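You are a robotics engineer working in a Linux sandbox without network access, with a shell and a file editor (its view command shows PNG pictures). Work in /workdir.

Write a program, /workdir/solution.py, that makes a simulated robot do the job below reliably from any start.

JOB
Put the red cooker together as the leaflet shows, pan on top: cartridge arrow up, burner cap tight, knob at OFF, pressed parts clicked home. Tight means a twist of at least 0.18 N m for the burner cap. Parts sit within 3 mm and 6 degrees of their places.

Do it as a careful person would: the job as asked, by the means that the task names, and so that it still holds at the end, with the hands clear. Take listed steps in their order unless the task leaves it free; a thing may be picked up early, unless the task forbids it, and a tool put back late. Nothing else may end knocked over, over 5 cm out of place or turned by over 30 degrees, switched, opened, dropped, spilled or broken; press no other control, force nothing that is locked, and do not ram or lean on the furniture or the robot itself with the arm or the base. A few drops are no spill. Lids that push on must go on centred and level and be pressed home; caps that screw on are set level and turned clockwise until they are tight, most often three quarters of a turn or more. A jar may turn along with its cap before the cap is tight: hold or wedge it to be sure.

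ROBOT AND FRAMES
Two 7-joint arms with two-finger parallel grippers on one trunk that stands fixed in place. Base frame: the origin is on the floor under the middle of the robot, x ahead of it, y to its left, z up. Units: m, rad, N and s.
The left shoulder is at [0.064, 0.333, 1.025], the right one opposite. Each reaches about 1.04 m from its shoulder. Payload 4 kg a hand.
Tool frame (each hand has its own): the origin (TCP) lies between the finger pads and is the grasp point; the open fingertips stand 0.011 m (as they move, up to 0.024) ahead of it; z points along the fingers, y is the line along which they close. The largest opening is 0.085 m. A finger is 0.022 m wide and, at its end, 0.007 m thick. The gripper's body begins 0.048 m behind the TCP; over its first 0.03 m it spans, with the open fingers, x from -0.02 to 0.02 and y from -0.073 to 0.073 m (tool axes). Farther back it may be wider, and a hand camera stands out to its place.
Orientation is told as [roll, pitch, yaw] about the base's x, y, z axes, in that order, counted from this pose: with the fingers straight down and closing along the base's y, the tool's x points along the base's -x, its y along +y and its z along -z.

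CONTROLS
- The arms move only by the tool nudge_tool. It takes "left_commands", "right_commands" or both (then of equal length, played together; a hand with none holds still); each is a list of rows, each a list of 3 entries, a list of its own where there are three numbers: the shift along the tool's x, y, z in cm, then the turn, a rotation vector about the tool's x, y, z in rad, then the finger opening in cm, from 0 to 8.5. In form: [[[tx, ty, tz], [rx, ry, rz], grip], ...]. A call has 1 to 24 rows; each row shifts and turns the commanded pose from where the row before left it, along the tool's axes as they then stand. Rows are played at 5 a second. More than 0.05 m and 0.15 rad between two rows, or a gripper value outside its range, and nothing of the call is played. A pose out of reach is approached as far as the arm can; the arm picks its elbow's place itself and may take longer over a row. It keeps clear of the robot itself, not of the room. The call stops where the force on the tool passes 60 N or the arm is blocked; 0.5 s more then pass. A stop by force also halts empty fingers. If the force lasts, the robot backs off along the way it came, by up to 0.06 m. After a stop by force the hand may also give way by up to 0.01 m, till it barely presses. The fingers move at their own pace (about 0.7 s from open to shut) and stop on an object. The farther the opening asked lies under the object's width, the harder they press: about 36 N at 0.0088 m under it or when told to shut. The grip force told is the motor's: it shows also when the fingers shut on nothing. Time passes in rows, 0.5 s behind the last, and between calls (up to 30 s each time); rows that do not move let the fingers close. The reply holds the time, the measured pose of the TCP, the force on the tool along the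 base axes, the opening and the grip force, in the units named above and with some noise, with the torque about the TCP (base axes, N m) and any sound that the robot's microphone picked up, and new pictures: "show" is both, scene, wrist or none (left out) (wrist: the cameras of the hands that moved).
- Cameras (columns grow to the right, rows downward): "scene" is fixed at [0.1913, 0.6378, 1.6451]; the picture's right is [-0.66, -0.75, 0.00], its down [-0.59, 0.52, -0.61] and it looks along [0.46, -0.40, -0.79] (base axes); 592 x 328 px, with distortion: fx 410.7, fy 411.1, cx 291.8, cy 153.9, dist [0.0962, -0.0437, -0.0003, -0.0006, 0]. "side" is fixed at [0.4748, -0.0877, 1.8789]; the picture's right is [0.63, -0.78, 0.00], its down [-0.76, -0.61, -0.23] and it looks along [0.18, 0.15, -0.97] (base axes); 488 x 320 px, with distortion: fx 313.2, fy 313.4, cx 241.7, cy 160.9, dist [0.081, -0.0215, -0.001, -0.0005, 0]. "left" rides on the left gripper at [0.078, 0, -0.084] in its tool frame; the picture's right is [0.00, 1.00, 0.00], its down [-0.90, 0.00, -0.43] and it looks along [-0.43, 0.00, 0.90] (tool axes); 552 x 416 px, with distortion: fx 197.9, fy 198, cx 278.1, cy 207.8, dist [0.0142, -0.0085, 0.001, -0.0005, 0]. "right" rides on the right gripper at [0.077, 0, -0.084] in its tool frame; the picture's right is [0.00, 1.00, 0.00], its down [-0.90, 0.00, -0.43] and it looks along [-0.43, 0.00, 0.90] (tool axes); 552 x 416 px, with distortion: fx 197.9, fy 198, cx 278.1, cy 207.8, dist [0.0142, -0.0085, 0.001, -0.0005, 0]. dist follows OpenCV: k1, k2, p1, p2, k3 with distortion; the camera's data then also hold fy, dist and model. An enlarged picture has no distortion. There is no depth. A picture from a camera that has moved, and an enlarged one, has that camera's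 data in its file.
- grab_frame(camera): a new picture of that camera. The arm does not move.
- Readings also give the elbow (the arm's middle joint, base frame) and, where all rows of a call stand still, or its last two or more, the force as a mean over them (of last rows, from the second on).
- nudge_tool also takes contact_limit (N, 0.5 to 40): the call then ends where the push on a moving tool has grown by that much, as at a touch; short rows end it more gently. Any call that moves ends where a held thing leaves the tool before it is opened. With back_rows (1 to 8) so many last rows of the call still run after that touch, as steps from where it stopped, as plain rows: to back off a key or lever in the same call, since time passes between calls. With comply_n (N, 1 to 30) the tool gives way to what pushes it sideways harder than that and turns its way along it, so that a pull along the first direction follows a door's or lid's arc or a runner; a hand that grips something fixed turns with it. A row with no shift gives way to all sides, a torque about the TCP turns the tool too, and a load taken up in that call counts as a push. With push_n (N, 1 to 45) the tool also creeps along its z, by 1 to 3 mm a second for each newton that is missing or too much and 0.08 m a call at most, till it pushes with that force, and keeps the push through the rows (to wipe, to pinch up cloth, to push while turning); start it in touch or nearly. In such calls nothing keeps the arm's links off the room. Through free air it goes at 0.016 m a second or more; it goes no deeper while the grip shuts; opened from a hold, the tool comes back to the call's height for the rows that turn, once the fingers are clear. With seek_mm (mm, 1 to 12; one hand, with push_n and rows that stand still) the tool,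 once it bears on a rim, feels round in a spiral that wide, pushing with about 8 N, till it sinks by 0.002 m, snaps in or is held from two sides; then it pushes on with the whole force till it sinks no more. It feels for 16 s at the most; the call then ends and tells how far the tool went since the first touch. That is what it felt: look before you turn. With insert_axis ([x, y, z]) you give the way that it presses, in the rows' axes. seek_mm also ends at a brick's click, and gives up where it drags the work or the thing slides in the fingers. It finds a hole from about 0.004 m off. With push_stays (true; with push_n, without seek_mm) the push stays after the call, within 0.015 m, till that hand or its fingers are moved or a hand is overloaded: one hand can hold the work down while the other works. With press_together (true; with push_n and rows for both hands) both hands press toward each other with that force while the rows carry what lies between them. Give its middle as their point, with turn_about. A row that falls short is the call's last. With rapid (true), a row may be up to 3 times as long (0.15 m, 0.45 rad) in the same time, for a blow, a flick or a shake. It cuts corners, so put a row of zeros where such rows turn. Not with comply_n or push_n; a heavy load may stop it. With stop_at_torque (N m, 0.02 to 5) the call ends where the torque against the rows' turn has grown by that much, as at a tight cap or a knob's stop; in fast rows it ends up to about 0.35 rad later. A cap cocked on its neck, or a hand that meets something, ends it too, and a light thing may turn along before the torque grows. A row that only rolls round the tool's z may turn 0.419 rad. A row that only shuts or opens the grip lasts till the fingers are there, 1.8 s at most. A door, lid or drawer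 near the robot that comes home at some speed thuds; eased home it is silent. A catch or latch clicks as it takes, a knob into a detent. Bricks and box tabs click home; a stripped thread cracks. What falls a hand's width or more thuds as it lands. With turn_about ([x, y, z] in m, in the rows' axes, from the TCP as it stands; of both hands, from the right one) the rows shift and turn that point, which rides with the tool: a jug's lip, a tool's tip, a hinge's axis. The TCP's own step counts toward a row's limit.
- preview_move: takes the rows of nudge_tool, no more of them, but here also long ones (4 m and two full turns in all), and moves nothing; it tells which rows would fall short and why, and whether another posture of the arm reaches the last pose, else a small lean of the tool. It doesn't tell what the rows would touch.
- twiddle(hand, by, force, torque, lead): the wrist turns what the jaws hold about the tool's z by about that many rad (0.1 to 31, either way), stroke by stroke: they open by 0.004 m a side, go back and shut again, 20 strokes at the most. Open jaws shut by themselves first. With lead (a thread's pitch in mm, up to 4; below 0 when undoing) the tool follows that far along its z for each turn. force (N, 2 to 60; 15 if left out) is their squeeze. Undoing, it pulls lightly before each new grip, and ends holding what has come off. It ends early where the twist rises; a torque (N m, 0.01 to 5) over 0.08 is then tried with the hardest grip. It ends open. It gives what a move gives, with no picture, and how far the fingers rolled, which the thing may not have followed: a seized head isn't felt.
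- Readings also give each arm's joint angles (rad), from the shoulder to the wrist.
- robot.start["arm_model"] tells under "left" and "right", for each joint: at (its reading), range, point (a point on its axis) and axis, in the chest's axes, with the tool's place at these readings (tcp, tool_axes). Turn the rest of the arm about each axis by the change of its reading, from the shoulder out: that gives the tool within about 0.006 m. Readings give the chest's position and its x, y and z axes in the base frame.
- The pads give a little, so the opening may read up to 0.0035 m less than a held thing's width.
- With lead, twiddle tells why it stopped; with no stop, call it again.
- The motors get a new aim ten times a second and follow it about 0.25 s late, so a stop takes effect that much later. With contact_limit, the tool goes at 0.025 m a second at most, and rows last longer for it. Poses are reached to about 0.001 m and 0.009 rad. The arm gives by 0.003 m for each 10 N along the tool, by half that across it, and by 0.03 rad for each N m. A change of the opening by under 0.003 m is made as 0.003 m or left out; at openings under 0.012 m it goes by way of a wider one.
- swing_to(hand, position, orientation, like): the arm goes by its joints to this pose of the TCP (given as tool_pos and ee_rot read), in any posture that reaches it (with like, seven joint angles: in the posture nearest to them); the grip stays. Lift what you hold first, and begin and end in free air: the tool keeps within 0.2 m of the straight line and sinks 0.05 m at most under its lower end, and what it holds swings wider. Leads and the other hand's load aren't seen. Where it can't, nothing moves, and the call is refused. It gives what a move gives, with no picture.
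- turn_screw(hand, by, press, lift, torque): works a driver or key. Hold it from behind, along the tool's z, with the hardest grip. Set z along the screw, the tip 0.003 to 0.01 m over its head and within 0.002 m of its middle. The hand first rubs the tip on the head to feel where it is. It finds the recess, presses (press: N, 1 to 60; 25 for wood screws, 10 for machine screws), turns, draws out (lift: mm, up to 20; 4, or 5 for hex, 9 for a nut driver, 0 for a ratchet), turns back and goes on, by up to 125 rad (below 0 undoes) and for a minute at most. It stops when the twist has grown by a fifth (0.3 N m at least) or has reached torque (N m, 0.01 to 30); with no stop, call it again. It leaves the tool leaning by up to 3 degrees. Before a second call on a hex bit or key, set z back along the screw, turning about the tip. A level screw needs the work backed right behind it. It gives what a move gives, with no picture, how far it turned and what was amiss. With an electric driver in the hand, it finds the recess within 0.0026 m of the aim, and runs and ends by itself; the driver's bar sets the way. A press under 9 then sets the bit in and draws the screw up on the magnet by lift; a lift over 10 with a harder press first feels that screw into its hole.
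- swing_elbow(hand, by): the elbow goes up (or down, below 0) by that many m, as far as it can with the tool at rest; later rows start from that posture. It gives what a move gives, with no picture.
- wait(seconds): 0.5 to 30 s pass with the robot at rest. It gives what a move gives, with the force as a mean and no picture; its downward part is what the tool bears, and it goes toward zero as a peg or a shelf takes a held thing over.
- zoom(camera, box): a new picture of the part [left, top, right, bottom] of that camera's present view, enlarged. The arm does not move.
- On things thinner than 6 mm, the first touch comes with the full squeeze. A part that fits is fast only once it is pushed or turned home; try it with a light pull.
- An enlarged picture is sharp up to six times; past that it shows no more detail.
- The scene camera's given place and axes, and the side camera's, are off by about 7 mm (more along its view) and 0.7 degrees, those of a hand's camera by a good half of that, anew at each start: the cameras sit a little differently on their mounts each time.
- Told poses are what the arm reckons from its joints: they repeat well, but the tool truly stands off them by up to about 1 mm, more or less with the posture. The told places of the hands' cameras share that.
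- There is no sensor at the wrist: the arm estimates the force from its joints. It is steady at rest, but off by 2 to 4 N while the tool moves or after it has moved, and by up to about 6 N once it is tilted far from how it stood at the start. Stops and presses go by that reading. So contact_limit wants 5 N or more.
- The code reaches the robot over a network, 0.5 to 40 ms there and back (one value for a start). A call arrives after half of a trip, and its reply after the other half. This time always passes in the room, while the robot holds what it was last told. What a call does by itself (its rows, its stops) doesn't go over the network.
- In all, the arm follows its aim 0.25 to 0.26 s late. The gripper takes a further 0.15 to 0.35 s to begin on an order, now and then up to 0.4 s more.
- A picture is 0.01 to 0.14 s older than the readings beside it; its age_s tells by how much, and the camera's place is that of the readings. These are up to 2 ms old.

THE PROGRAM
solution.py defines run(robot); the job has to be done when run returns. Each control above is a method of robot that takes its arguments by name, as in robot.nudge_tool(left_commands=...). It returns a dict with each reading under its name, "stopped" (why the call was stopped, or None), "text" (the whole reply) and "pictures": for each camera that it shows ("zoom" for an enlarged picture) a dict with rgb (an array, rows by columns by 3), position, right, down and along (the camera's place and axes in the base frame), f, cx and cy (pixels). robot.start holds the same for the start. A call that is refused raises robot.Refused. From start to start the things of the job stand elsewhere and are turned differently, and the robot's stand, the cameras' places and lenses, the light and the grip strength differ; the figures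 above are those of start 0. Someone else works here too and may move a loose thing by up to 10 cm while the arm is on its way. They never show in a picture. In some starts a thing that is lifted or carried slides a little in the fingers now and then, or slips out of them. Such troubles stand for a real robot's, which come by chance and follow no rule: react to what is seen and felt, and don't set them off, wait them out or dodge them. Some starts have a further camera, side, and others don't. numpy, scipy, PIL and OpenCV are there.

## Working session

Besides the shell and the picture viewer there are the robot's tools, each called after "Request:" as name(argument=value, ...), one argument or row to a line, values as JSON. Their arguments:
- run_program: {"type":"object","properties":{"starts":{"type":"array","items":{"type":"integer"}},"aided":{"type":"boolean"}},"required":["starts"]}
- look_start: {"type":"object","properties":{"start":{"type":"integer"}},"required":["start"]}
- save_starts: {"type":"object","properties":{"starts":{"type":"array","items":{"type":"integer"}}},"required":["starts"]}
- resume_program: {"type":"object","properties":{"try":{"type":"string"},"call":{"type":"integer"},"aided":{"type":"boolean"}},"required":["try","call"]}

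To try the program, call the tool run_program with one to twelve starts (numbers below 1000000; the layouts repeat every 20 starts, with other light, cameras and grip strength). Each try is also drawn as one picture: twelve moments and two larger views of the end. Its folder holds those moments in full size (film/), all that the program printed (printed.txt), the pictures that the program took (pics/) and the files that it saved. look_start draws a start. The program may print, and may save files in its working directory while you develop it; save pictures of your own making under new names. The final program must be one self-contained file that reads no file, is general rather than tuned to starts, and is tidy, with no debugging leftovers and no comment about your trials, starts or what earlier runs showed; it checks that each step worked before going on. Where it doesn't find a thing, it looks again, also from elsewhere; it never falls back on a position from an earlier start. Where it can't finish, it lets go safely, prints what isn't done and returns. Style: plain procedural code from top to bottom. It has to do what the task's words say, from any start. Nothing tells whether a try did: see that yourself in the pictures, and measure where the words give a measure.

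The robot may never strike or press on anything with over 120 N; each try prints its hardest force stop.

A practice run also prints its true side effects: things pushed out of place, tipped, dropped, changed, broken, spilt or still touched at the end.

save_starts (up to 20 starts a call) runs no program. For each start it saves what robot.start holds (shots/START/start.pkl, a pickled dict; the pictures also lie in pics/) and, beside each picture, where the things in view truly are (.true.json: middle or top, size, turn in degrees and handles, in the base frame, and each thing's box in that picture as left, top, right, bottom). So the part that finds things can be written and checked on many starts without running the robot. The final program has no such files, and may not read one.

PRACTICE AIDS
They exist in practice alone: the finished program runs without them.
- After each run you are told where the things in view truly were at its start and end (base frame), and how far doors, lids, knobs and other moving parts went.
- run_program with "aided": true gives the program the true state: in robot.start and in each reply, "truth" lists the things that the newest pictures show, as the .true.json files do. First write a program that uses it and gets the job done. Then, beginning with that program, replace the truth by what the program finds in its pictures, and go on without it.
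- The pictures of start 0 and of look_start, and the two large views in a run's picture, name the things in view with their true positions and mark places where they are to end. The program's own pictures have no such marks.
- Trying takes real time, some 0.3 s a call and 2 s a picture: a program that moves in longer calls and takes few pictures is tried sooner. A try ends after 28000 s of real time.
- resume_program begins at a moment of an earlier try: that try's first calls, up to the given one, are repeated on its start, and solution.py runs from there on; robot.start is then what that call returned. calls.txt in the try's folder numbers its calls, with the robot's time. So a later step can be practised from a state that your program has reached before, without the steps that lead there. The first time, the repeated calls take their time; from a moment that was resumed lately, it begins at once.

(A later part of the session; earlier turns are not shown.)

Request:
run_program(
  starts=[243,246,247,251,252,253,254,255],
)

```text
start 243: the program ran to its end; ended at 1292 s after 684 calls; force stops 0; side effects: none; picture: runs/027_start243/film.png
truly, at the start (base frame, m): red cooker case middle [0.685, 0.075, 0.794], turned -90.0 degrees; burner drum middle [0.531, 0.528, 0.765], turned -173.0 degrees; square drip plate middle [0.725, 0.481, 0.759], turned 102.0 degrees; pan prong middle [0.815, 0.286, 0.777], turned -90.0 degrees; pan prong middle [0.77, 0.286, 0.777], turned -90.0 degrees; pan prong middle [0.725, 0.286, 0.777], turned -90.0 degrees; pan prong middle [0.68, 0.286, 0.777], turned -90.0 degrees; short orange cartridge middle [0.599, -0.183, 0.786], turned 180.0 degrees; cartridge hood middle [0.76, -0.165, 0.783],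 turned 90.0 degrees; little custard pan middle [0.716, -0.31, 0.801], turned 180.0 degrees; spark pin middle [0.634, 0.341, 0.758], turned -149.0 degrees; burner cap middle [0.551, 0.409, 0.76], turned 11.0 degrees; pointer knob middle [0.56, 0.34, 0.766], turned -40.0 degrees; lever grip middle [0.505, 0.304, 0.749], turned -66.0 degrees; cooker board middle [0.685, 0.08, 0.763], turned -90.0 degrees
truly, at the end (base frame, m): red cooker case middle [0.685, 0.075, 0.794], turned -90.0 degrees; burner drum middle [0.685, 0.129, 0.811], turned -173.0 degrees; square drip plate middle [0.685, 0.13, 0.809], turned 90.0 degrees; pan prong middle [0.637, 0.177, 0.83], turned 135.0 degrees; pan prong middle [0.732, 0.177, 0.83], turned 46.0 degrees; pan prong middle [0.638, 0.083, 0.83], turned -135.0 degrees; pan prong middle [0.732, 0.083, 0.83], turned -45.0 degrees; short orange cartridge middle [0.704, -0.02, 0.8], turned 90.0 degrees; cartridge hood middle [0.704, -0.019, 0.823], turned -90.0 degrees; little custard pan middle [0.666, 0.181, 0.899], turned 110.0 degrees; spark pin middle [0.649, 0.13, 0.812], turned -60.0 degrees; burner cap middle [0.685, 0.13, 0.832], turned 92.0 degrees; pointer knob middle [0.608, -0.042, 0.828], turned -90.0 degrees; lever grip middle [0.726, 0.435, 0.764], turned 96.0 degrees
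Not done: lever
['lever FAILED']

start 246: the program ran to its end; ended at 1091 s after 641 calls; force stops 0; side effects: none; picture: runs/027_start246/film.png
truly, at the start (base frame, m): red cooker case middle [0.691, 0.08, 0.794], turned -91.0 degrees; burner drum middle [0.521, 0.566, 0.759], turned 30.0 degrees; square drip plate middle [0.771, 0.514, 0.759], turned -158.0 degrees; pan prong middle [0.823, 0.29, 0.777], turned -91.0 degrees; pan prong middle [0.778, 0.29, 0.777], turned -91.0 degrees; pan prong middle [0.733, 0.291, 0.777], turned -91.0 degrees; pan prong middle [0.688, 0.291, 0.777], turned -91.0 degrees; short orange cartridge middle [0.603, -0.177, 0.786], turned 179.0 degrees; cartridge hood middle [0.764, -0.161, 0.783], turned 89.0 degrees; little custard pan middle [0.756, -0.374, 0.801], turned -73.0 degrees; spark pin middle [0.846, 0.268, 0.758], turned 144.0 degrees; burner cap middle [0.584, 0.421, 0.76], turned -91.0 degrees; pointer knob middle [0.512, 0.235, 0.76], turned -148.0 degrees; lever grip middle [0.516, 0.081, 0.749], turned -91.0 degrees; cooker board middle [0.691, 0.085, 0.763], turned -91.0 degrees
truly, at the end (base frame, m): red cooker case middle [0.691, 0.08, 0.794], turned -90.0 degrees; burner drum middle [0.692, 0.134, 0.811], turned -57.0 degrees; square drip plate middle [0.691, 0.135, 0.809], turned 180.0 degrees; pan prong middle [0.645, 0.183, 0.83], turned 135.0 degrees; pan prong middle [0.739, 0.182, 0.83], turned 45.0 degrees; pan prong middle [0.644, 0.089, 0.83], turned -136.0 degrees; pan prong middle [0.738, 0.088, 0.83], turned -45.0 degrees; short orange cartridge middle [0.67, -0.142, 0.798], turned -175.0 degrees; cartridge hood middle [0.708, -0.015, 0.823], turned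 -91.0 degrees; little custard pan middle [0.674, 0.186, 0.899], turned 109.0 degrees; spark pin middle [0.883, 0.226, 0.746], turned -65.0 degrees; burner cap middle [0.691, 0.135, 0.832], turned -63.0 degrees; pointer knob middle [0.613, -0.037, 0.828], turned -91.0 degrees; lever grip middle [0.516, 0.081, 0.749], turned -91.0 degrees
Not done: pin, cartridge, lever
['pin FAILED', 'cartridge FAILED', 'lever FAILED']

start 247: the program ran to its end; ended at 2750 s after 1418 calls; force stops 0; side effects: none; picture: runs/027_start247/film.png
truly, at the start (base frame, m): red cooker case middle [0.689, 0.042, 0.794], turned -90.0 degrees; burner drum middle [0.565, 0.499, 0.765], turned 64.0 degrees; square drip plate middle [0.766, 0.458, 0.759], turned -144.0 degrees; pan prong middle [0.818, 0.253, 0.777], turned -90.0 degrees; pan prong middle [0.773, 0.253, 0.777], turned -90.0 degrees; pan prong middle [0.728, 0.253, 0.777], turned -90.0 degrees; pan prong middle [0.683, 0.253, 0.777], turned -90.0 degrees; short orange cartridge middle [0.604, -0.216, 0.786], turned -180.0 degrees; cartridge hood middle [0.762, -0.215, 0.783], turned 71.0 degrees; little custard pan middle [0.737, -0.401, 0.801], turned 15.0 degrees; spark pin middle [0.624, 0.269, 0.758], turned -91.0 degrees; burner cap middle [0.534, 0.383, 0.76], turned 39.0 degrees; pointer knob middle [0.489, 0.247, 0.756], turned 97.0 degrees; lever grip middle [0.645, 0.231, 0.761], turned 155.0 degrees
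truly, at the end (base frame, m): red cooker case middle [0.689, 0.042, 0.794], turned -90.0 degrees; burner drum middle [0.688, 0.096, 0.811], turned 74.0 degrees; square drip plate middle [0.688, 0.097, 0.809], turned -180.0 degrees; pan prong middle [0.818, 0.253, 0.777], turned -89.0 degrees; pan prong middle [0.773, 0.252, 0.777], turned -89.0 degrees; pan prong middle [0.641, 0.048, 0.83], turned -135.0 degrees; pan prong middle [0.683, 0.253, 0.777], turned -90.0 degrees; short orange cartridge middle [0.707, -0.053, 0.8], turned 90.0 degrees; cartridge hood middle [0.707, -0.054, 0.823], turned -90.0 degrees; little custard pan middle [0.602, 0.133, 0.836], turned 130.0 degrees; spark pin middle [0.652, 0.096, 0.812], turned -122.0 degrees; burner cap middle [0.689, 0.097, 0.832], turned 22.0 degrees; pointer knob middle [0.688, 0.366, 0.766], turned -153.0 degrees; lever grip middle [0.617, 0.221, 0.761], turned 120.0 degrees
Not done: prong 1, prong 3, prong 4, lever, knob, pan
['prong 1 FAILED', 'prong 3 FAILED', 'prong 4 FAILED', 'lever FAILED', 'knob FAILED', 'pan FAILED']

start 251: the program ran to its end; ended at 1656 s after 892 calls; force stops 0; side effects: none; picture: runs/027_start251/film.png
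truly, at the start (base frame, m): red cooker case middle [0.682, 0.073, 0.794], turned -89.0 degrees; burner drum middle [0.578, 0.556, 0.76], turned 89.0 degrees; square drip plate middle [0.716, 0.48, 0.759], turned -92.0 degrees; pan prong middle [0.81, 0.285, 0.777], turned -89.0 degrees; pan prong middle [0.765, 0.285, 0.777], turned -89.0 degrees; pan prong middle [0.72, 0.284, 0.777], turned -89.0 degrees; pan prong middle [0.675, 0.284, 0.777], turned -89.0 degrees; short orange cartridge middle [0.599, -0.186, 0.786], turned -179.0 degrees; cartridge hood middle [0.783, -0.168, 0.783], turned 84.0 degrees; little custard pan middle [0.655, -0.391, 0.801], turned -90.0 degrees; spark pin middle [0.519, 0.102, 0.758], turned 147.0 degrees; burner cap middle [0.569, 0.412, 0.76], turned -89.0 degrees; pointer knob middle [0.53, 0.276, 0.766], turned -43.0 degrees; lever grip middle [0.494, 0.209, 0.749], turned 20.0 degrees; cooker board middle [0.682, 0.078, 0.763], turned -89.0 degrees
truly, at the end (base frame, m): red cooker case middle [0.68, 0.073, 0.794], turned -89.0 degrees; burner drum middle [0.68, 0.128, 0.811], turned 166.0 degrees; square drip plate middle [0.678, 0.126, 0.809], turned -89.0 degrees; pan prong middle [0.628, 0.171, 0.83], turned 136.0 degrees; pan prong middle [0.726, 0.173, 0.83], turned 46.0 degrees; pan prong middle [0.638, 0.088, 0.833], turned 61.0 degrees; pan prong middle [0.726, 0.079, 0.83], turned -44.0 degrees; short orange cartridge middle [0.7, -0.022, 0.8], turned 91.0 degrees; cartridge hood middle [0.7, -0.021, 0.823], turned -88.0 degrees; little custard pan middle [0.661, 0.228, 0.838], turned 134.0 degrees; spark pin middle [0.643, 0.127, 0.812], turned -123.0 degrees; burner cap middle [0.679, 0.128, 0.832],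 turned -83.0 degrees; pointer knob middle [0.605, -0.046, 0.828], turned -89.0 degrees; lever grip middle [0.602, 0.006, 0.826], turned -60.0 degrees
Not done: prong 2, pan
['prong 2 FAILED', 'pan FAILED']

start 252: the program ran to its end; ended at 1229 s after 680 calls; force stops 0; side effects: none; picture: runs/027_start252/film.png
truly, at the start (base frame, m): red cooker case middle [0.695, 0.085, 0.794], turned -90.0 degrees; burner drum middle [0.541, 0.539, 0.765], turned -87.0 degrees; square drip plate middle [0.741, 0.495, 0.759], turned -8.0 degrees; pan prong middle [0.826, 0.295, 0.777], turned -90.0 degrees; pan prong middle [0.781, 0.295, 0.777], turned -90.0 degrees; pan prong middle [0.736, 0.296, 0.777], turned -90.0 degrees; pan prong middle [0.691, 0.296, 0.777], turned -90.0 degrees; short orange cartridge middle [0.608, -0.172, 0.786], turned 180.0 degrees; cartridge hood middle [0.768, -0.156, 0.783], turned 90.0 degrees; little custard pan middle [0.652, -0.365, 0.801], turned -147.0 degrees; spark pin middle [0.504, 0.098, 0.746], turned -20.0 degrees; burner cap middle [0.558, 0.457, 0.76], turned -34.0 degrees; pointer knob middle [0.495, 0.325, 0.756], turned -87.0 degrees; lever grip middle [0.851, 0.303, 0.761], turned 161.0 degrees; cooker board middle [0.695, 0.09, 0.763], turned -90.0 degrees
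truly, at the end (base frame, m): red cooker case middle [0.695, 0.085, 0.794], turned -90.0 degrees; burner drum middle [0.694, 0.14, 0.811], turned 110.0 degrees; square drip plate middle [0.695, 0.14, 0.809], turned 90.0 degrees; pan prong middle [0.647, 0.187, 0.83], turned 135.0 degrees; pan prong middle [0.742, 0.188, 0.83], turned 45.0 degrees; pan prong middle [0.647, 0.092, 0.83], turned -135.0 degrees; pan prong middle [0.743, 0.093, 0.83], turned -46.0 degrees; short orange cartridge middle [0.714, -0.01, 0.8], turned 90.0 degrees; cartridge hood middle [0.713, -0.01, 0.823], turned -90.0 degrees; little custard pan middle [0.677, 0.191, 0.899], turned 110.0 degrees; spark pin middle [0.658, 0.14, 0.812], turned -115.0 degrees; burner cap middle [0.695, 0.14, 0.832], turned 89.0 degrees; pointer knob middle [0.618, -0.032, 0.828], turned -89.0 degrees; lever grip middle [0.616, 0.02, 0.826], turned -95.0 degrees
The cooker is put together.
[]

start 253: the program ran to its end; ended at 1161 s after 641 calls; force stops 0; side effects: none; picture: runs/027_start253/film.png
truly, at the start (base frame, m): red cooker case middle [0.676, 0.073, 0.794], turned -90.0 degrees; burner drum middle [0.59, 0.5, 0.765], turned 3.0 degrees; square drip plate middle [0.738, 0.437, 0.759], turned -90.0 degrees; pan prong middle [0.807, 0.283, 0.777], turned -90.0 degrees; pan prong middle [0.762, 0.283, 0.777], turned -90.0 degrees; pan prong middle [0.717, 0.283, 0.777], turned -90.0 degrees; pan prong middle [0.672, 0.284, 0.777], turned -90.0 degrees; short orange cartridge middle [0.589, -0.184, 0.786], turned 180.0 degrees; cartridge hood middle [0.75, -0.168, 0.783], turned 90.0 degrees; little custard pan middle [0.751, -0.397, 0.801], turned -93.0 degrees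; spark pin middle [0.514, 0.102, 0.758], turned 59.0 degrees; burner cap middle [0.509, 0.42, 0.759], turned 106.0 degrees; pointer knob middle [0.552, 0.338, 0.766], turned -40.0 degrees; lever grip middle [0.573, 0.252, 0.761], turned -93.0 degrees; cooker board middle [0.676, 0.078, 0.763], turned -90.0 degrees
truly, at the end (base frame, m): red cooker case middle [0.676, 0.073, 0.794], turned -90.0 degrees; burner drum middle [0.677, 0.127, 0.811], turned 26.0 degrees; square drip plate middle [0.677, 0.127, 0.809], turned -180.0 degrees; pan prong middle [0.629, 0.173, 0.83], turned 135.0 degrees; pan prong middle [0.724, 0.175, 0.83], turned 45.0 degrees; pan prong middle [0.629, 0.079, 0.83], turned -135.0 degrees; pan prong middle [0.725, 0.079, 0.83], turned -45.0 degrees; short orange cartridge middle [0.693, -0.022, 0.8], turned 90.0 degrees; cartridge hood middle [0.693, -0.023, 0.823], turned -90.0 degrees; little custard pan middle [0.658, 0.178, 0.899], turned 109.0 degrees; spark pin middle [0.64, 0.128, 0.812], turned 133.0 degrees; burner cap middle [0.676, 0.128, 0.832], turned -159.0 degrees; pointer knob middle [0.598, -0.044, 0.828], turned -90.0 degrees; lever grip middle [0.597, 0.008, 0.826], turned 75.0 degrees
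The cooker is put together.
[]

start 254: the program ran to its end; ended at 1106 s after 591 calls; force stops 0; side effects: none; picture: runs/027_start254/film.png
truly, at the start (base frame, m): red cooker case middle [0.685, 0.075, 0.794], turned -90.0 degrees; burner drum middle [0.561, 0.501, 0.765], turned -123.0 degrees; square drip plate middle [0.728, 0.487, 0.759], turned -167.0 degrees; pan prong middle [0.815, 0.286, 0.777], turned -90.0 degrees; pan prong middle [0.77, 0.286, 0.777], turned -90.0 degrees; pan prong middle [0.725, 0.286, 0.777], turned -90.0 degrees; pan prong middle [0.68, 0.286, 0.777], turned -90.0 degrees; short orange cartridge middle [0.599, -0.183, 0.786], turned 180.0 degrees; cartridge hood middle [0.76, -0.165, 0.783], turned 90.0 degrees; little custard pan middle [0.693, -0.412, 0.783], turned 171.0 degrees; spark pin middle [0.502, 0.206, 0.746], turned 171.0 degrees; burner cap middle [0.575, 0.415, 0.76], turned -90.0 degrees; pointer knob middle [0.507, 0.334, 0.76], turned 101.0 degrees; lever grip middle [0.497, -0.008, 0.749], turned 178.0 degrees; cooker board middle [0.685, 0.08, 0.763], turned -90.0 degrees
truly, at the end (base frame, m): red cooker case middle [0.685, 0.075, 0.794], turned -90.0 degrees; burner drum middle [0.684, 0.13, 0.811], turned -147.0 degrees; square drip plate middle [0.684, 0.131, 0.809], turned -90.0 degrees; pan prong middle [0.637, 0.179, 0.83], turned 135.0 degrees; pan prong middle [0.731, 0.179, 0.83], turned 46.0 degrees; pan prong middle [0.638, 0.084, 0.83], turned -135.0 degrees; pan prong middle [0.732, 0.085, 0.83], turned -45.0 degrees; short orange cartridge middle [0.704, -0.02, 0.8], turned 90.0 degrees; cartridge hood middle [0.703, -0.018, 0.823], turned -89.0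 degrees; little custard pan middle [0.668, 0.182, 0.899], turned 110.0 degrees; spark pin middle [0.648, 0.13, 0.812], turned -34.0 degrees; burner cap middle [0.685, 0.13, 0.832], turned -113.0 degrees; pointer knob middle [0.608, -0.042, 0.828], turned -91.0 degrees; lever grip middle [0.606, 0.01, 0.826], turned 81.0 degrees
The cooker is put together.
[]

start 255: the program ran to its end; ended at 2520 s after 1350 calls; force stops 0; side effects: none; picture: runs/027_start255/film.png
truly, at the start (base frame, m): red cooker case middle [0.688, 0.099, 0.794], turned -91.0 degrees; burner drum middle [0.619, 0.518, 0.765], turned -7.0 degrees; square drip plate middle [0.78, 0.486, 0.759], turned 2.0 degrees; pan prong middle [0.821, 0.308, 0.777], turned -91.0 degrees; pan prong middle [0.776, 0.309, 0.777], turned -91.0 degrees; pan prong middle [0.731, 0.309, 0.777], turned -91.0 degrees; pan prong middle [0.686, 0.31, 0.777], turned -91.0 degrees; short orange cartridge middle [0.6, -0.157, 0.786], turned 179.0 degrees; cartridge hood middle [0.76, -0.142, 0.783], turned 89.0 degrees; little custard pan middle [0.728, -0.41, 0.779], turned -70.0 degrees; spark pin middle [0.659, 0.284, 0.758], turned -127.0 degrees; burner cap middle [0.55, 0.44, 0.76], turned 104.0 degrees; pointer knob middle [0.601, 0.288, 0.766], turned 135.0 degrees; lever grip middle [0.51, 0.035, 0.749], turned 3.0 degrees; cooker board middle [0.689, 0.104, 0.763], turned -91.0 degrees
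truly, at the end (base frame, m): red cooker case middle [0.689, 0.099, 0.794], turned -91.0 degrees; burner drum middle [0.689, 0.154, 0.811], turned 27.0 degrees; square drip plate middle [0.69, 0.154, 0.809], turned -91.0 degrees; pan prong middle [0.821, 0.308, 0.777], turned -90.0 degrees; pan prong middle [0.776, 0.308, 0.777], turned -89.0 degrees; pan prong middle [0.643, 0.106, 0.83], turned -136.0 degrees; pan prong middle [0.686, 0.31, 0.777], turned -91.0 degrees; short orange cartridge middle [0.705, 0.003, 0.8], turned 89.0 degrees; cartridge hood middle [0.706, 0.005, 0.823], turned -91.0 degrees; little custard pan middle [0.585, 0.195, 0.832], turned 151.0 degrees; spark pin middle [0.653, 0.154, 0.812], turned 123.0 degrees; burner cap middle [0.69, 0.154, 0.832], turned 113.0 degrees; pointer knob middle [0.601, 0.288, 0.766], turned 135.0 degrees; lever grip middle [0.599, 0.429, 0.761], turned -29.0 degrees
Not done: prong 1, prong 3, prong 4, lever, knob, pan
['prong 1 FAILED', 'prong 3 FAILED', 'prong 4 FAILED', 'lever FAILED', 'knob FAILED', 'pan FAILED']
```

```bash
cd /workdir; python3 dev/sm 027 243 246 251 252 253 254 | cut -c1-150
```

```text
## 027_start243
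   454 PLAN lever None 5s
   454 RAKE lever ('left', 'cost 3.0', '510.6 304.2 766.2 180.0 13.0 0.1', '510.5 334.2 766.2 180.0 13.0 0.1') 2s
   470 PLAN lever None 5s
   470 RAKE lever ('left', 'cost 3.7', '506.8 333.9 764.0 180.0 0.0 0.1', '506.8 363.9 764.0 180.0 0.0 0.1') 0s
   486 PLAN lever None 5s
   486 RAKE lever ('left', 'cost 3.7', '507.3 364.0 764.8 180.0 0.0 0.1', '507.2 394.0 764.8 180.0 0.0 0.1') 0s
   500 PLAN lever None 4s
   500 RAKE lever ('left', 'cost 3.7', '507.0 394.1 764.5 180.0 0.0 0.1', '506.9 424.1 764.5 180.0 0.0 0.1') 0s
   516 PLAN lever None 8s
   516 RAKE lever ('left', 'cost 3.6', '506.9 425.5 764.7 180.0 0.0 0.1', '506.9 455.5 764.7 180.0 0.0 0.1') 0s
   530 PLAN lever None 5s
   530 RAKE lever ('left', 'cost 3.6', '506.9 455.3 764.6 180.0 0.0 0.1', '506.9 485.3 764.6 180.0 0.0 0.1') 0s
   545 PLAN lever None 5s
   545 RAKE lever ('left', 'cost 3.5', '506.7 485.5 764.3 180.0 0.0 0.1', '506.6 515.5 764.3 180.0 0.0 0.1') 0s
   561 PLAN lever None 5s
   561 RAKE lever ('left', 'cost 3.5', '506.4 515.9 764.6 180.0 0.0 0.1', '506.3 545.9 764.6 180.0 0.0 0.1') 0s
   613 ===== lever False call 613 t=1158 real 1384
   684 END real 1528 cpu 180 mem 293
    pin:l70> pin:r15 drum:l0 cap:l0 plat:l0 p1:l10 p2:l0 p3:l10 p4:l13 cart:r75 hood:r12> hood:r12 leve:l135> leve:l45> knob:l12 pan:r15
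## 027_start246
   47 spot pin 478.9 -279.7 757.3 -25.3 -90.0 115.0 [0.37, 0.33, 0.3] 0.41 14s
   78 PLAN pin None 4s
   78 RAKE pin ('left', 'cost 7.9', '846.8 269.0 776.4 180.0 -13.0 -0.4', '846.5 229.0 776.4 180.0 -13.0 -0.4') 1s
   97 PLAN pin None 6s
   97 RAKE pin None 0s
   97 ===== pin False call 97 t=172 real 293
   322 best prong 4 822.1 289.8 749.9 -0.3 -0.5 -90.4 |case 130.6 210.6 -1.8 -0.3 -0.5 -90.0 0.82 0.78 1s pic 40
   367 {} F [ 0.1 0.9 -1.8] w 53.2 | row 13 : the held thing left the tool; the commanded pose is now the measured one
   367 TRAVEL FAILED right 650.5 -78.9 899.4 180.0 -15.2 -0.2
   368 hold cartridge False w 53.2 shift [0. 0. 0.] turn [0. 0. 0.] 0.00 0.00 pic False
   369 LOST cartridge
   376 best cartridge 775.3 -22.5 794.2 0.0 -83.1 -1.5 |case 85.4 -102.0 42.7 0.0 -83.1 -1.0 0.15 0s pic 48
   381 spot cartridge 647.7 -69.9 790.1 -172.1 85.6 107.5 [0.32, 0.23, 0.17] 0.35 1s
   381 spot cartridge 790.5 -63.8 813.6 95.1 -36.9 -98.6 [0.2, 0.16, 0.14] 0.24 1s
   386 best cartridge 647.7 -69.9 790.1 -172.1 85.6 107.5 |case -42.1 -149.1 37.7 -172.1 85.6 108.0 0.20 1s pic 50
   390 best cartridge 650.6 -97.1 750.9 0.0 1.2 -6.5 |case -39.0 -176.4 -1.4 0.0 1.2 -6.0 0.20 1s pic 51
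   416 spot cartridge 668.9 -184.8 776.2 -80.7 26.6 7.8 [0.45, 0.42, 0.36] 0.46 2s
   421 best cartridge 665.4 -173.7 789.5 94.7 25.9 164.5 |case -23.5 -252.8 37.2 94.7 25.9 165.0 0.30 1s pic 52
   425 best cartridge 670.6 -169.0 797.7 99.7 12.9 178.8 |case -18.3 -248.0 45.4 99.7 12.9 179.3 0.29 1s pic 53
   429 best cartridge 669.9 -63.7 801.4 -99.4 67.1 172.7 |case -20.0 -142.7 49.1 -99.4 67.1 173.2 0.29 1s pic 54
   433 best cartridge 663.3 -67.5 779.8 -44.7 81.9 -129.8 |case -26.6 -146.6 27.4 -44.6 81.9 -129.2 0.29 1s pic 55
   433 spot cartridge 796.7 -132.1 833.5 159.3 88.2 -22.2 [0.26, 0.25, 0.24] 0.26 1s
   459 spot cartridge 690.4 -75.5 793.9 135.8 83.9 31.8 [0.36, 0.31, 0.31] 0.36 2s
   464 best cartridge 674.9 -162.9 760.5 5.3 2.2 -178.7 |case -14.1 -241.8 8.1 5.3 2.2 -178.2 0.21 1s pic 56
   469 best cartridge 666.0 -69.2 784.5 -86.5 64.1 -172.9 |case -23.8 -148.3 32.1 -86.5 64.1 -172.4 0.24 1s pic 57
   473 best cartridge 672.6 -122.2 752.7 4.0 2.9 -0.4 |case -16.7 -201.2 0.4 4.0 2.9 0.1 0.28 1s pic 58
   477 best cartridge 660.7 -68.9 786.1 88.0 29.4 4.2 |case -29.2 -148.0 33.7 88.0 29.4 4.7 0.24 2s pic 59
   477 spot cartridge 643.3 -111.9 820.7 89.9 -24.1 87.6 [0.23, 0.22, 0.19] 0.24 1s
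   503 spot cartridge 677.2 -82.5 825.7 177.0 64.1 81.0 [0.35, 0.33, 0.3] 0.63 4s
   508 PLAN cartridge None 2s
   508 RAKE cartridge None 0s
   508 ===== cartridge False call 508 t=857 real 1095
   525 hold hood True w 16.0 shift [-0.3 -0.2 4.8] turn [-0.1 1.2 -0. ] 0.56 0.72 pic 63
   572 PLAN lever None 5s
   572 RAKE lever None 2s
   572 ===== lever False call 572 t=964 real 1205
   641 END real 1343 cpu 156 mem 288
    drum:l0 cap:l0 plat:l0 p1:l10 p2:l0 p3:l10 p4:l13 cart:r75 hood:r12> hood:r12 knob:r12 pan:r30
## 027_start251
   104 NOTE sought drum -0.2 [-0.1 0.5]
   244 hold prong 2 True w 4.1 shift [ 1.4 0. -10.2] turn [ 0.9 49. 0.1] 0.41 0.59 pic 33
   249 {} F [-1.1 -0.4 -0.2] w 4.1 |
   252 NOTE sought prong 2 12.1 [-2.3 0.4]
   271 home? prong 2 False [ 12.9 9. 174.3]
   281 hold prong 2 True w 4.1 shift [4. 0.2 2.1] turn [ 0.4 29.5 0.3] 0.37 0.61 pic 40
   292 NOTE sought prong 2 4.6 [6.4 8.7]
   301 best prong 2 636.7 86.1 800.0 0.4 -5.2 -128.5 |case -42.0 12.6 47.4 0.4 -5.2 -129.5 0.45 0.43 1s pic 43
   301 home? prong 2 False [ 9.5 -4.4 7.5]
   314 case True moved -2.5 0.5 1.2 0.0 -0.0 -0.3 to [678.3 73.2 753.1] 0.52 pic 47
   327 best prong 2 644.6 96.3 806.8 3.7 0.5 49.9 |case -33.4 23.6 53.6 3.7 0.5 49.1 0.45 0.39 1s pic 48
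   327 case True moved 2.2 -0.0 -1.2 -0.0 0.0 0.3 to [680.5 73.2 751.9] 0.56 pic 49
   327 home? prong 2 False [ 19.9 2.5 176.4]
   327 PLAN prong 2 None 5s
   327 RAKE prong 2 None 0s
   327 ===== prong 2 False call 327 t=663 real 1011
   628 NOTE sought pan 10.3 [ 2.6 11.7]
   641 NOTE sought pan 11.7 [2.9 7.1]
   654 spot case 679.7 74.1 751.5 -0.1 0.1 1.2 [0.42, 0.37, 0.3] 0.62 9s
   654 FIND CASE True 679.8 74.3 752.0 -0.0 0.0 1.2
   673 hold pan True w 3.5 shift [-0.1 -0.3 -2.4] turn [ 0.1 -5.7 0.8] 0.42 0.62 pic 107
   680 NOTE sought pan 10.7 [0.9 9.4]
   693 NOTE sought pan 9.9 [ 2.8 11.5]
   708 spot case 679.1 73.8 752.0 -0.1 0.2 1.4 [0.41, 0.39, 0.3] 0.61 9s
   708 FIND CASE True 679.4 73.8 752.1 -0.0 0.0 1.3
   735 NOTE sought pan 8.0 [12.4 9.2]
   748 NOTE sought pan 8.5 [19.6 6.4]
   763 spot case 679.2 73.1 751.5 -0.1 0.2 1.4 [0.42, 0.28, 0.27] 0.61 7s
   763 FIND CASE True 679.3 73.5 752.0 -0.0 0.0 1.4
   790 NOTE sought pan 4.2 [4.3 4.9]
   800 best pan 659.8 152.7 818.1 0.7 -33.2 -115.9 |case -17.7 81.4 66.1 0.7 -33.2 -117.0 0.24 1s pic 129
   805 spot pan 666.1 251.3 789.5 -33.7 15.9 -125.2 [0.24, 0.23, 0.23] 0.26 3s
   805 spot pan 629.7 141.9 801.9 10.3 19.5 18.4 [0.22, 0.21, 0.2] 0.24 3s
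   832 spot pan 703.5 247.3 788.2 -0.7 40.5 -75.7 [0.24, 0.2, 0.2] 0.24 5s
   832 spot pan 668.0 74.8 825.0 -15.5 33.3 47.2 [0.25, 0.24, 0.2] 0.31 4s
   837 best pan 707.7 125.7 817.0 -30.1 -19.8 133.0 |case 29.4 52.3 65.5 -30.1 -19.8 131.5 0.22 1s pic 131
   864 spot pan 556.0 114.7 843.9 -36.4 16.9 -33.6 [0.25, 0.24, 0.22] 0.26 5s
   864 spot pan 677.7 95.5 785.9 -5.4 -3.1 130.0 [0.24, 0.24, 0.24] 0.26 4s
   891 spot pan 671.3 222.4 831.7 -11.7 4.2 -117.2 [0.27, 0.24, 0.23] 0.27 5s
   891 spot pan 671.0 221.4 831.7 -5.9 10.5 -73.2 [0.26, 0.26, 0.26] 0.27 5s
   891 ===== pan False call 891 t=1645 real 2338
   892 END real 2343 cpu 230 mem 287
    pin:l35 drum:l0 cap:l0 plat:l0 p1:l10 p2:l0 p2:l0 p2:l0 p3:l10 p4:l13 cart:r75 hood:r12> hood:r12 leve:l90> leve:l45> leve:l0 knob:l12 pan:r15 pan
## 027_start252
   47 spot lever 853.2 314.6 764.0 100.5 4.7 -11.4 [0.33, 0.24, 0.2] 0.4 3s
   605 NOTE sought knob 1.9 [-1.7 -0. ]
   651 home? pan False [2.4 0.6 0.3]
   679 home? pan True [1.9 0.8 0.7]
   680 END real 1453 cpu 150 mem 292
    pin:l90> pin:l45 drum:l0 cap:l0 plat:l0 p1:l10 p2:l0 p3:l10 p4:l13 cart:r75 hood:r12> hood:r12 leve:l90> leve:l35> leve:l0 knob:r45> knob:l12 pan:
## 027_start253
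   60 {cl8} F [-1.3 -0.4 0.8] w 28.3 | row 3 : TOUCH
   63 took pin False w 28.0 t=134
   345 hold prong 3 True w 65.5 shift [ 1.6 -0.4 -0.6] turn [ 1. 4.2 -0.2] 0.66 0.66 pic 45
   536 NOTE sought lever 0.7 [0.1 0.9]
   641 END real 1448 cpu 146 mem 292
    pin:l90> pin:r110> pin:r35 drum:l0 cap:l45> cap:l0 plat:l0 p1:l10 p2:l0 p3:l13> p3:l10 p4:l13 cart:r90 hood:r0 leve:r45> leve:l0 knob:l12 pan:r3> 
## 027_start254
   546 NOTE sought knob 1.6 [-0.6 -0.4]
   591 END real 1412 cpu 138 mem 295
    pin:l90> pin:l45 drum:l0 cap:l0 plat:l0 p1:l10 p2:l0 p3:l10 p4:l13 cart:r75 hood:r12> hood:r12 leve:r90> leve:r45> leve:r0 knob:r12 pan:r15
```

```bash
cd /workdir; wc -l src/*.py; cat src/j_plan.py
```

```text
   78 src/a_geom.py
  138 src/b_arm.py
   67 src/c_cam.py
  129 src/d_shape.py
  101 src/e_parts.py
  259 src/f_fit.py
   55 src/g_cal.py
  176 src/h_find.py
   94 src/i_travel.py
  245 src/j_plan.py
  160 src/k_locate.py
  261 src/l_handle.py
   80 src/y_run.py
 1843 total


# ---------------------------------------------------------------- grips and seats

def grips(width, tips, tilts, turns=(0,), seats=True, cost=0, base=STILL):
    """Ways to hold a part: the middle of the finger tips at `tips` (mm), the tool tilted about the closing line."""
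    found = []
    for tilt, side, yaw in itertools.product(tilts, (0, np.pi), turns):
        axes = turn(EY * tilt * DEG) @ FINGERS_DOWN @ turn(EZ * side)
        pose = spin(yaw * DEG) @ base @ frame(np.array(tips) * MM - axes[:, 2] * finger_tip(width * MM), axes)
        found.append({"pose": pose, "width": width * MM, "seats": seats, "cost": cost + (tilt / 30) ** 2 * (abs(tilt) <= 30)})
    return found


def side_grips(width, lowest, past, tilts, **more):
    """Grips on a round part that may be lying: the pads end `lowest` over its foot and `past` beyond its axis."""
    return [grip for tilt in tilts for grip in
            grips(width, (10 * abs(np.cos(tilt * DEG)) - past, 0, lowest + 10 * np.sin(tilt * DEG)), [tilt], **more)]


def end_grips(length, pasts, **more):
    """Grips on both ends of a lying part."""
    base = frame(EZ * length * MM / 2, np.array([EY, EZ, EX]).T)
    return [grip for past in pasts for grip in grips(length, (0, 0, -past), [0], base=base, seats=False, cost=8 / past, **more)]


def flat_grips(width, base):
    """Grips on two edges of a prong that lies flat. Only the slanting ones can stand it up."""
    return [grip for side, (tilt, out, down), (spare, cost) in itertools.product(
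                (-1, 1), ((35, 6.4, 8), (45, 4.9, 7.8), (55, 3.8, 7), (90, -1.2, 0)), ((0, 2), (0.9, 4)))
            for grip in grips(width, (side * (out + spare), 0, -down), [side * tilt], base=base, seats=tilt < 90, cost=cost)]


AROUND = np.arange(0, 360, 15)
PRONG_EDGES = frame((-0.45 * MM, 0, 42.2 * MM), turn(EY * 4.9 * DEG)) @ spin(-np.pi / 2)
PRONG_NECK = frame((7.2 * MM, 0, 20.5 * MM), turn(EY * 2.4 * DEG)) @ spin(-np.pi / 2)
PAN_WALL = frame((0, 57.4 * MM, 42 * MM), turn(EX * -2.8 * DEG))
GRIPS = {"pin": grips(12, (0, 0, 19), (0, 15)) + side_grips(12, 13, 5, (35, 45, 55), cost=1) + end_grips(40, (5, 2.5))
         + [grip for lowest, cost in ((9, 0), (-8, 2), (20, 2)) for grip in side_grips(12, lowest, 5, (70, 90, 110), seats=False, cost=cost)],
         "drum": grips(52, (0, 0, 8), (0, 10, 20)) + side_grips(52, 2, 13, (45, 60, 90, 135), seats=False),
         "cap": grips(55.6, (0, 0, 4), [0]) + side_grips(55.6, 2, 10, (10, 20, 45), seats=False),
         "plate": grips(11, (74, 0, 4), [0], [45]) + grips(11, (74, 0, 6), (-12, 12), [45], cost=2),
         "prong": grips(4, (10, 0, 25), range(-30, 31, 10)) + grips(65.3, (0, 0, -5.5), range(-18, 19, 6), base=PRONG_EDGES, cost=1)
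         + flat_grips(65.3, PRONG_EDGES) + flat_grips(46.6, PRONG_NECK),
         "cartridge": grips(65, (-10, 0, 56), [90], AROUND) + grips(65, (-8, 0, 56), (60, 75, 105, 120), AROUND[::2], cost=0.5),
         "hood": grips(15.4, (0, 0, 49), [0]) + grips(15.4, (0, 0, 52), (-25, -12, 12, 25)),
         "lever": grips(18, (0, 0, 7), (0, 12, 24)) + side_grips(18, 2, 8, (35, 45, 55, 70, 90, 110), seats=False)
         + side_grips(18, 2, 8, [135], seats=False, cost=2) + end_grips(24, (8, 4)),
         "knob": grips(10, (0, 0, 15.5), [0]) + grips(10, (0, 0, 18), (-24, -12, 12, 24)) + end_grips(28, [10], turns=AROUND[::2])
         + side_grips(32, 1.5, 10, (10, 30), seats=False, turns=AROUND) + side_grips(32, 1.5, 14, (45, 60, 90, 135), seats=False, turns=AROUND),
         "pan": [grip for tilt in (-30, -15, 0, 15, 30)
                 for grip in grips(5, (-14 * np.tan(tilt * DEG), 0, 0), [tilt], AROUND[4:-3] - 90, base=PAN_WALL)]}
ROUND, PRESSED = ("pin", "drum", "cap", "lever"), ("pin", "lever", "knob")
# Turns about its own axis that leave a part as it was.
SAME = {**dict.fromkeys(ROUND, AROUND), "plate": (0, 90, 180, 270)}
# How far the tool may be twisted off a grip for the pick (degrees); the part falls into line.
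SKEWS = {"pin": (0, -10, 10, -20, 20, -30, 30), "lever": (0, -10, 10, -20, 20)}
REGRIP_COST = 6


def seat(x, y, z, yaw=0):
    return frame((x * MM, y * MM, z * MM)) @ spin(yaw * DEG)


# Each part's place on the case, how far over it (mm) the part comes free, and how far over it the part has found its way in.
SEATS = {"pin": (seat(*SOCKET, 40.3), 9, 5), "drum": (seat(*BURNER, 45.5), 38, 6), "cap": (seat(*BURNER, 72.2), 11, 7),
         "plate": (seat(*BURNER, 50), 36, 6),
         **{name: (seat(*BURNER, 53, yaw) @ seat(67, 0, 0), 9, 6) for name, yaw in zip(PRONGS, (-45, -135, 45, 135))},
         "cartridge": (seat(85, BAY_AXIS, 48.6) @ frame(axes=turn(EY * -np.pi / 2)), 45, 5),
         "hood": (seat(17.5, BAY_AXIS + 0.3, 40.1), 42, 3.5), "lever": (seat(*LOCK_PEG, 62.5), 13, 8),
         "knob": (seat(*KNOB_PEG, 62.5, 180), 13, 8), "pan": (seat(*BURNER, 98, 110), 6, 6)}


def seat_of(thing):
    """Where a part is to go; the prongs follow the plate's play in the case."""
    on_plate = thing in PRONGS and "plate" in S["seated"]
    return S["where"]["case"] @ (S["seated"]["plate"] @ inverse(SEATS["plate"][0]) if on_plate else STILL) @ SEATS[thing][0]


def alike(thing, pose):
    """The poses in which a part looks the same; a round part that leans is counted from its level diameter."""
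    if kind_of(thing) in ROUND and abs(pose[2, 2]) < 0.995:
        pose = pose @ spin(bearing(pose[2, :2]))
    return np.array([pose @ spin(yaw * DEG) for yaw in SAME.get(kind_of(thing), (0,))])


# ---------------------------------------------------------------- planning a pick and place

def backed(pose, distance):
    """The tool pose drawn back, as nearly upward as the pads' faces allow."""
    return shifted(pose, distance * unit(EZ - pose[2, 1] * pose[:3, 1]))


def pose_costs(hand, poses, width, rise):
    """How awkward each tool pose is; endless where it is out of reach or in the ground."""
    margin = np.minimum(reach_margin(hand, poses), reach_margin(hand, poses + frame(EZ * rise) - STILL) + 0.1)
    costs = np.where(margin > 0, 1.5 * (1 - margin) ** 2 + 2 * (1 + poses[:, 2, 2]) + (poses[:, 2, 1] / 0.25) ** 2, np.inf)
    able = poses[np.isfinite(costs)]
    points = hand_shape(width)["corners"] @ able[:, :3, :3].transpose(0, 2, 1) + able[:, None, :3, 3]
    costs[np.isfinite(costs)] += np.where((points[..., 2] > ground(points) + 0.3 * MM).all(1), 0, np.inf)
    return costs


def pick_poses(thing, poses, grip):
    """Tool poses that take the part at any of its poses, the grips they end in, and how much they are skewed."""
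    skews = np.array(SKEWS.get(thing, [0]) if abs(grip["pose"][2, 1]) < 0.9 else [0]) * DEG
    picks = (poses @ grip["pose"])[:, None] @ np.array([spin(skew) for skew in skews])
    return picks.reshape(-1, 4, 4), np.tile(abs(skews), len(poses))


def clearest(poses, costs, extra, width, things, limit):
    """The cheapest of the poses once crowding is counted in: cost, index and the opening to come and go with."""
    best = (limit, None, None)
    for k in np.argsort(costs)[:24]:
        if costs[k] >= best[0]:
            break
        shut = gap(hand_shape(width), poses[k], things, 7 * MM, 0.3 * MM)
        for spare in (8 * MM, 5.5 * MM, 3.5 * MM) if shut > 1.5 * MM else ():
            wide, room = min(width + 2 * (spare + extra[k]), 0.085), min(shut, spare - MM)
            for distance in (0, 0.01, 0.025, 0.045):
                room = min(room, gap(hand_shape(wide), backed(poses[k], distance), things, 7 * MM, 0.3 * MM)) if room > 1.5 * MM else 0
            if room > 1.5 * MM:
                best = min(best, (costs[k] + 14 * MM / room - 2, k, wide), key=lambda item: item[0])
            if room >= spare - MM - 1e-9:
                break
    return best


def plan_move(thing, goals, later, choices, things, limit):
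    """The easiest way to take a part to one of the goals by one of the (hand, grip) choices; `later` is what each goal leaves to do."""
    starts, options, best = alike(thing, S["where"][thing]), [], {"cost": limit}
    for hand, grip in choices:
        picks, skews = pick_poses(thing, starts, grip)
        pick_costs = pose_costs(hand, picks, grip["width"], 0.02) + 4 * skews + 0.3 * (hand != S["hand"])
        if np.isfinite(pick_costs.min()):
            place_costs = pose_costs(hand, goals @ grip["pose"], grip["width"], 0.04) + grip["cost"] + later
            options.append((pick_costs.min() + place_costs.min(), hand, grip, picks, skews, pick_costs, place_costs))
    for bound, hand, grip, picks, skews, pick_costs, place_costs in sorted(options, key=lambda option: option[0])[:60]:
        if bound >= best["cost"]:
            break
        extra = 12 * MM * np.tan(skews) + grip["width"] / 2 * (1 / np.cos(skews) - 1)
        pick_cost, i, wide = clearest(picks, pick_costs, extra, grip["width"], things, best["cost"] - place_costs.min())
        if i is not None:
            cost, j, release = clearest(goals @ grip["pose"], place_costs + pick_cost, np.zeros(len(goals)), grip["width"], things, best["cost"])
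            if j is not None:
                best = {"cost": cost, "hand": hand, "grip": grip, "pick": picks[i], "wide": wide, "goal": goals[j], "release": release,
                        "start": starts[i * len(starts) // len(picks)]}
    return best


def free_spots(thing, things):
    """Some open places on the board, well apart."""
    board, radius = S["where"]["board"], min(shape_of(thing)["radius"], 0.055)
    spots = grid(np.arange(-0.14, 0.1, 0.015), np.arange(-0.44, 0.45, 0.015), [0])
    inland = np.min(np.array([0.165, 0.46]) - abs(spots[:, :2]), axis=1)
    spots = carry(board, spots)
    room = cKDTree(things.data[::5, :2]).query(spots[:, :2])[0] - radius
    merit = np.minimum(room, 0.05) + 0.5 * np.minimum(inland, 0.06) - 0.1 * np.linalg.norm(spots - middle_of(thing), axis=1)
    chosen = []
    for k in np.argsort(-merit):
        if room[k] > 0.012 and inland[k] > radius + 0.01 and all(np.linalg.norm(spots[k] - other) > 0.045 for other in chosen):
            chosen.append(spots[k])
    return chosen[:16]


def rests_for(thing, things):
    """Poses in which a part may be put down to be taken anew."""
    kind, shape = kind_of(thing), shape_of(thing)
    turns = {"prong": yaws(12) + ON_EITHER_FACE[::3], "cartridge": lying(12), "pin": yaws(12) + lying(12), "lever": yaws(12) + lying(12),
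             "drum": yaws(12) + lying(12), "knob": yaws(12) + lying(8, 2)}.get(kind, yaws(12))
    rests = [shifted(resting(shape, axes), spot) for spot in free_spots(thing, things) for axes in turns]
    points, footprints = cloud(shape)[::len(cloud(shape)) // 600 + 1], cKDTree(things.data[::5, :2])
    return np.array([pose for pose in rests if footprints.query(carry(pose, points)[:, :2], distance_upper_bound=0.012)[0].min() > 0.012])


def work_left(thing, rests, goals, later, choices, things, limit):
    """For each rest, about what it costs to take the part on from there to one of the goals."""
    left = np.full(len(rests), np.inf)
    for hand, grip in choices:
        costs = pose_costs(hand, goals @ grip["pose"], grip["width"], 0.04) + grip["cost"] + later + REGRIP_COST
        cost = clearest(goals @ grip["pose"], costs, np.zeros(len(goals)), grip["width"], things, limit)[0]
        if cost < limit:
            costs = cost + pose_costs(hand, rests @ grip["pose"], grip["width"], 0.02)
            better = np.flatnonzero(costs < np.minimum(left, limit))
            points = carry(grip["pose"], cloud(hand_shape(grip["width"]))[::50])
            points = points @ rests[better, :3, :3].transpose(0, 2, 1) + rests[better, None, :3, 3]
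            roomy = better[(things.query(points, distance_upper_bound=0.02)[0] > 0.02).all(1)]
            left[roomy] = costs[roomy]
    if kind_of(thing) in ROUND:
        group = np.unique(np.round(rests[:, :3, 2:].reshape(-1, 6), 3) + 0, axis=0, return_inverse=True)[1].ravel()
        left = np.array([left[group == k].min() for k in group])
    return left


def plan(thing):
    """The next move for a part: to its seat, or to a rest where it can be taken better. None if there is no way."""
    things, every = obstacles(thing), list(itertools.product(HANDS, GRIPS[kind_of(thing)]))
    goals, choices = alike(thing, seat_of(thing)), [(hand, grip) for hand, grip in every if grip["seats"]]
    best, later = {**plan_move(thing, goals, 0, choices, things, 60), "seats": True}, 0
    rests = rests_for(thing, things) if best["cost"] > REGRIP_COST + 2 else ()
    for moves in (1, 2):
        if len(rests) == 0 or len(goals) == 0 or best["cost"] < REGRIP_COST * moves + 2:
            break
        later = work_left(thing, rests, goals, later, choices, things, best["cost"] - 1)
        goals, later, choices = rests[np.isfinite(later)], later[np.isfinite(later)], every
        found = plan_move(thing, goals, later, choices, things, best["cost"]) if len(goals) else best
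        best = {**found, "seats": False} if found["cost"] < best["cost"] else best
    return best if "hand" in best else None


def lies_under_something(thing):
    """Whether a small part, lifted straight up, would catch on another."""
    shape, middle = shape_of(thing), middle_of(thing)
    points = middle + 0.93 * (carry(S["where"][thing], cloud(shape)) - middle) + 0.01 * EZ
    return thing in PRESSED and any(hidden(points, middle + 10 * EZ, *other).any() for other in others_than(thing))


def plan_rake(thing):
    """A way to draw a small part out of a tight place between the open fingers. Only loose parts may be nudged."""
    shape, middle = shape_of(thing), middle_of(thing)
    points = carry(S["where"][thing], shape["corners"])
    if thing in PRONGS and S["where"][thing][2, 2] > 0.9:
        return None
    things, fixed = obstacles(thing), obstacles(thing, *set(SEATS) - set(PRONGS))
    footprints, ways = cKDTree(fixed.data[:, :2]), []
    for hand, yaw, tilt, aside in itertools.product(HANDS, AROUND * DEG, np.arange(-2, 3) * 13 * DEG, np.arange(-2, 3) * 3.5 * MM):
        level = S["where"]["board"][:3, :3] @ turn(EZ * yaw)
        axes, wide = level @ turn(EY * tilt) @ FINGERS_DOWN, 2 * abs((points - middle) @ level[:, 1]).max() + 7 * MM
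        tips = np.r_[middle[:2], points[:, 2].min() + MM + 8.5 * MM * abs(np.sin(tilt))] + aside * level[:, 0]
        first = frame(tips - finger_tip(0.012) * axes[:, 2], axes)
        if wide > 0.085 or reach_margin(hand, first) < 0.1 or gap(hand_shape(wide), first, things, 2 * MM, 0.3 * MM) < 1.5 * MM:
            continue
        start = min(gap(hand_shape(wide), backed(first, distance), things, 6 * MM, 0.3 * MM) for distance in (0, 0.01, 0.025, 0.045))
        for sign in (-1, 1):
            room, cost = start, abs(aside) / (7 * MM) + pose_costs(hand, first[None], wide, 0.02)[0]
            for distance in sign * np.arange(1, 11) * 0.01:
                last, end = shifted(first, distance * level[:, 1]), middle + distance * level[:, 1]
                room = min(room, gap(hand_shape(wide), last, fixed, 6 * MM, 0.3 * MM))
                if room < 1.5 * MM or reach_margin(hand, last) < 0 or ground(end) != ground(middle):
                    break
                cost += 0.2 + (gap(hand_shape(wide), last, things, 2 * MM, 0) < 2 * MM)
                if abs(distance) > 0.025 and footprints.query(end[:2])[0] > shape["radius"] + 8 * MM:
                    ways.append({"cost": cost + 14 * MM / room, "hand": hand, "wide": wide, "first": first, "last": last})
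                    break
    return min(ways, key=lambda way: way["cost"], default=None)
```

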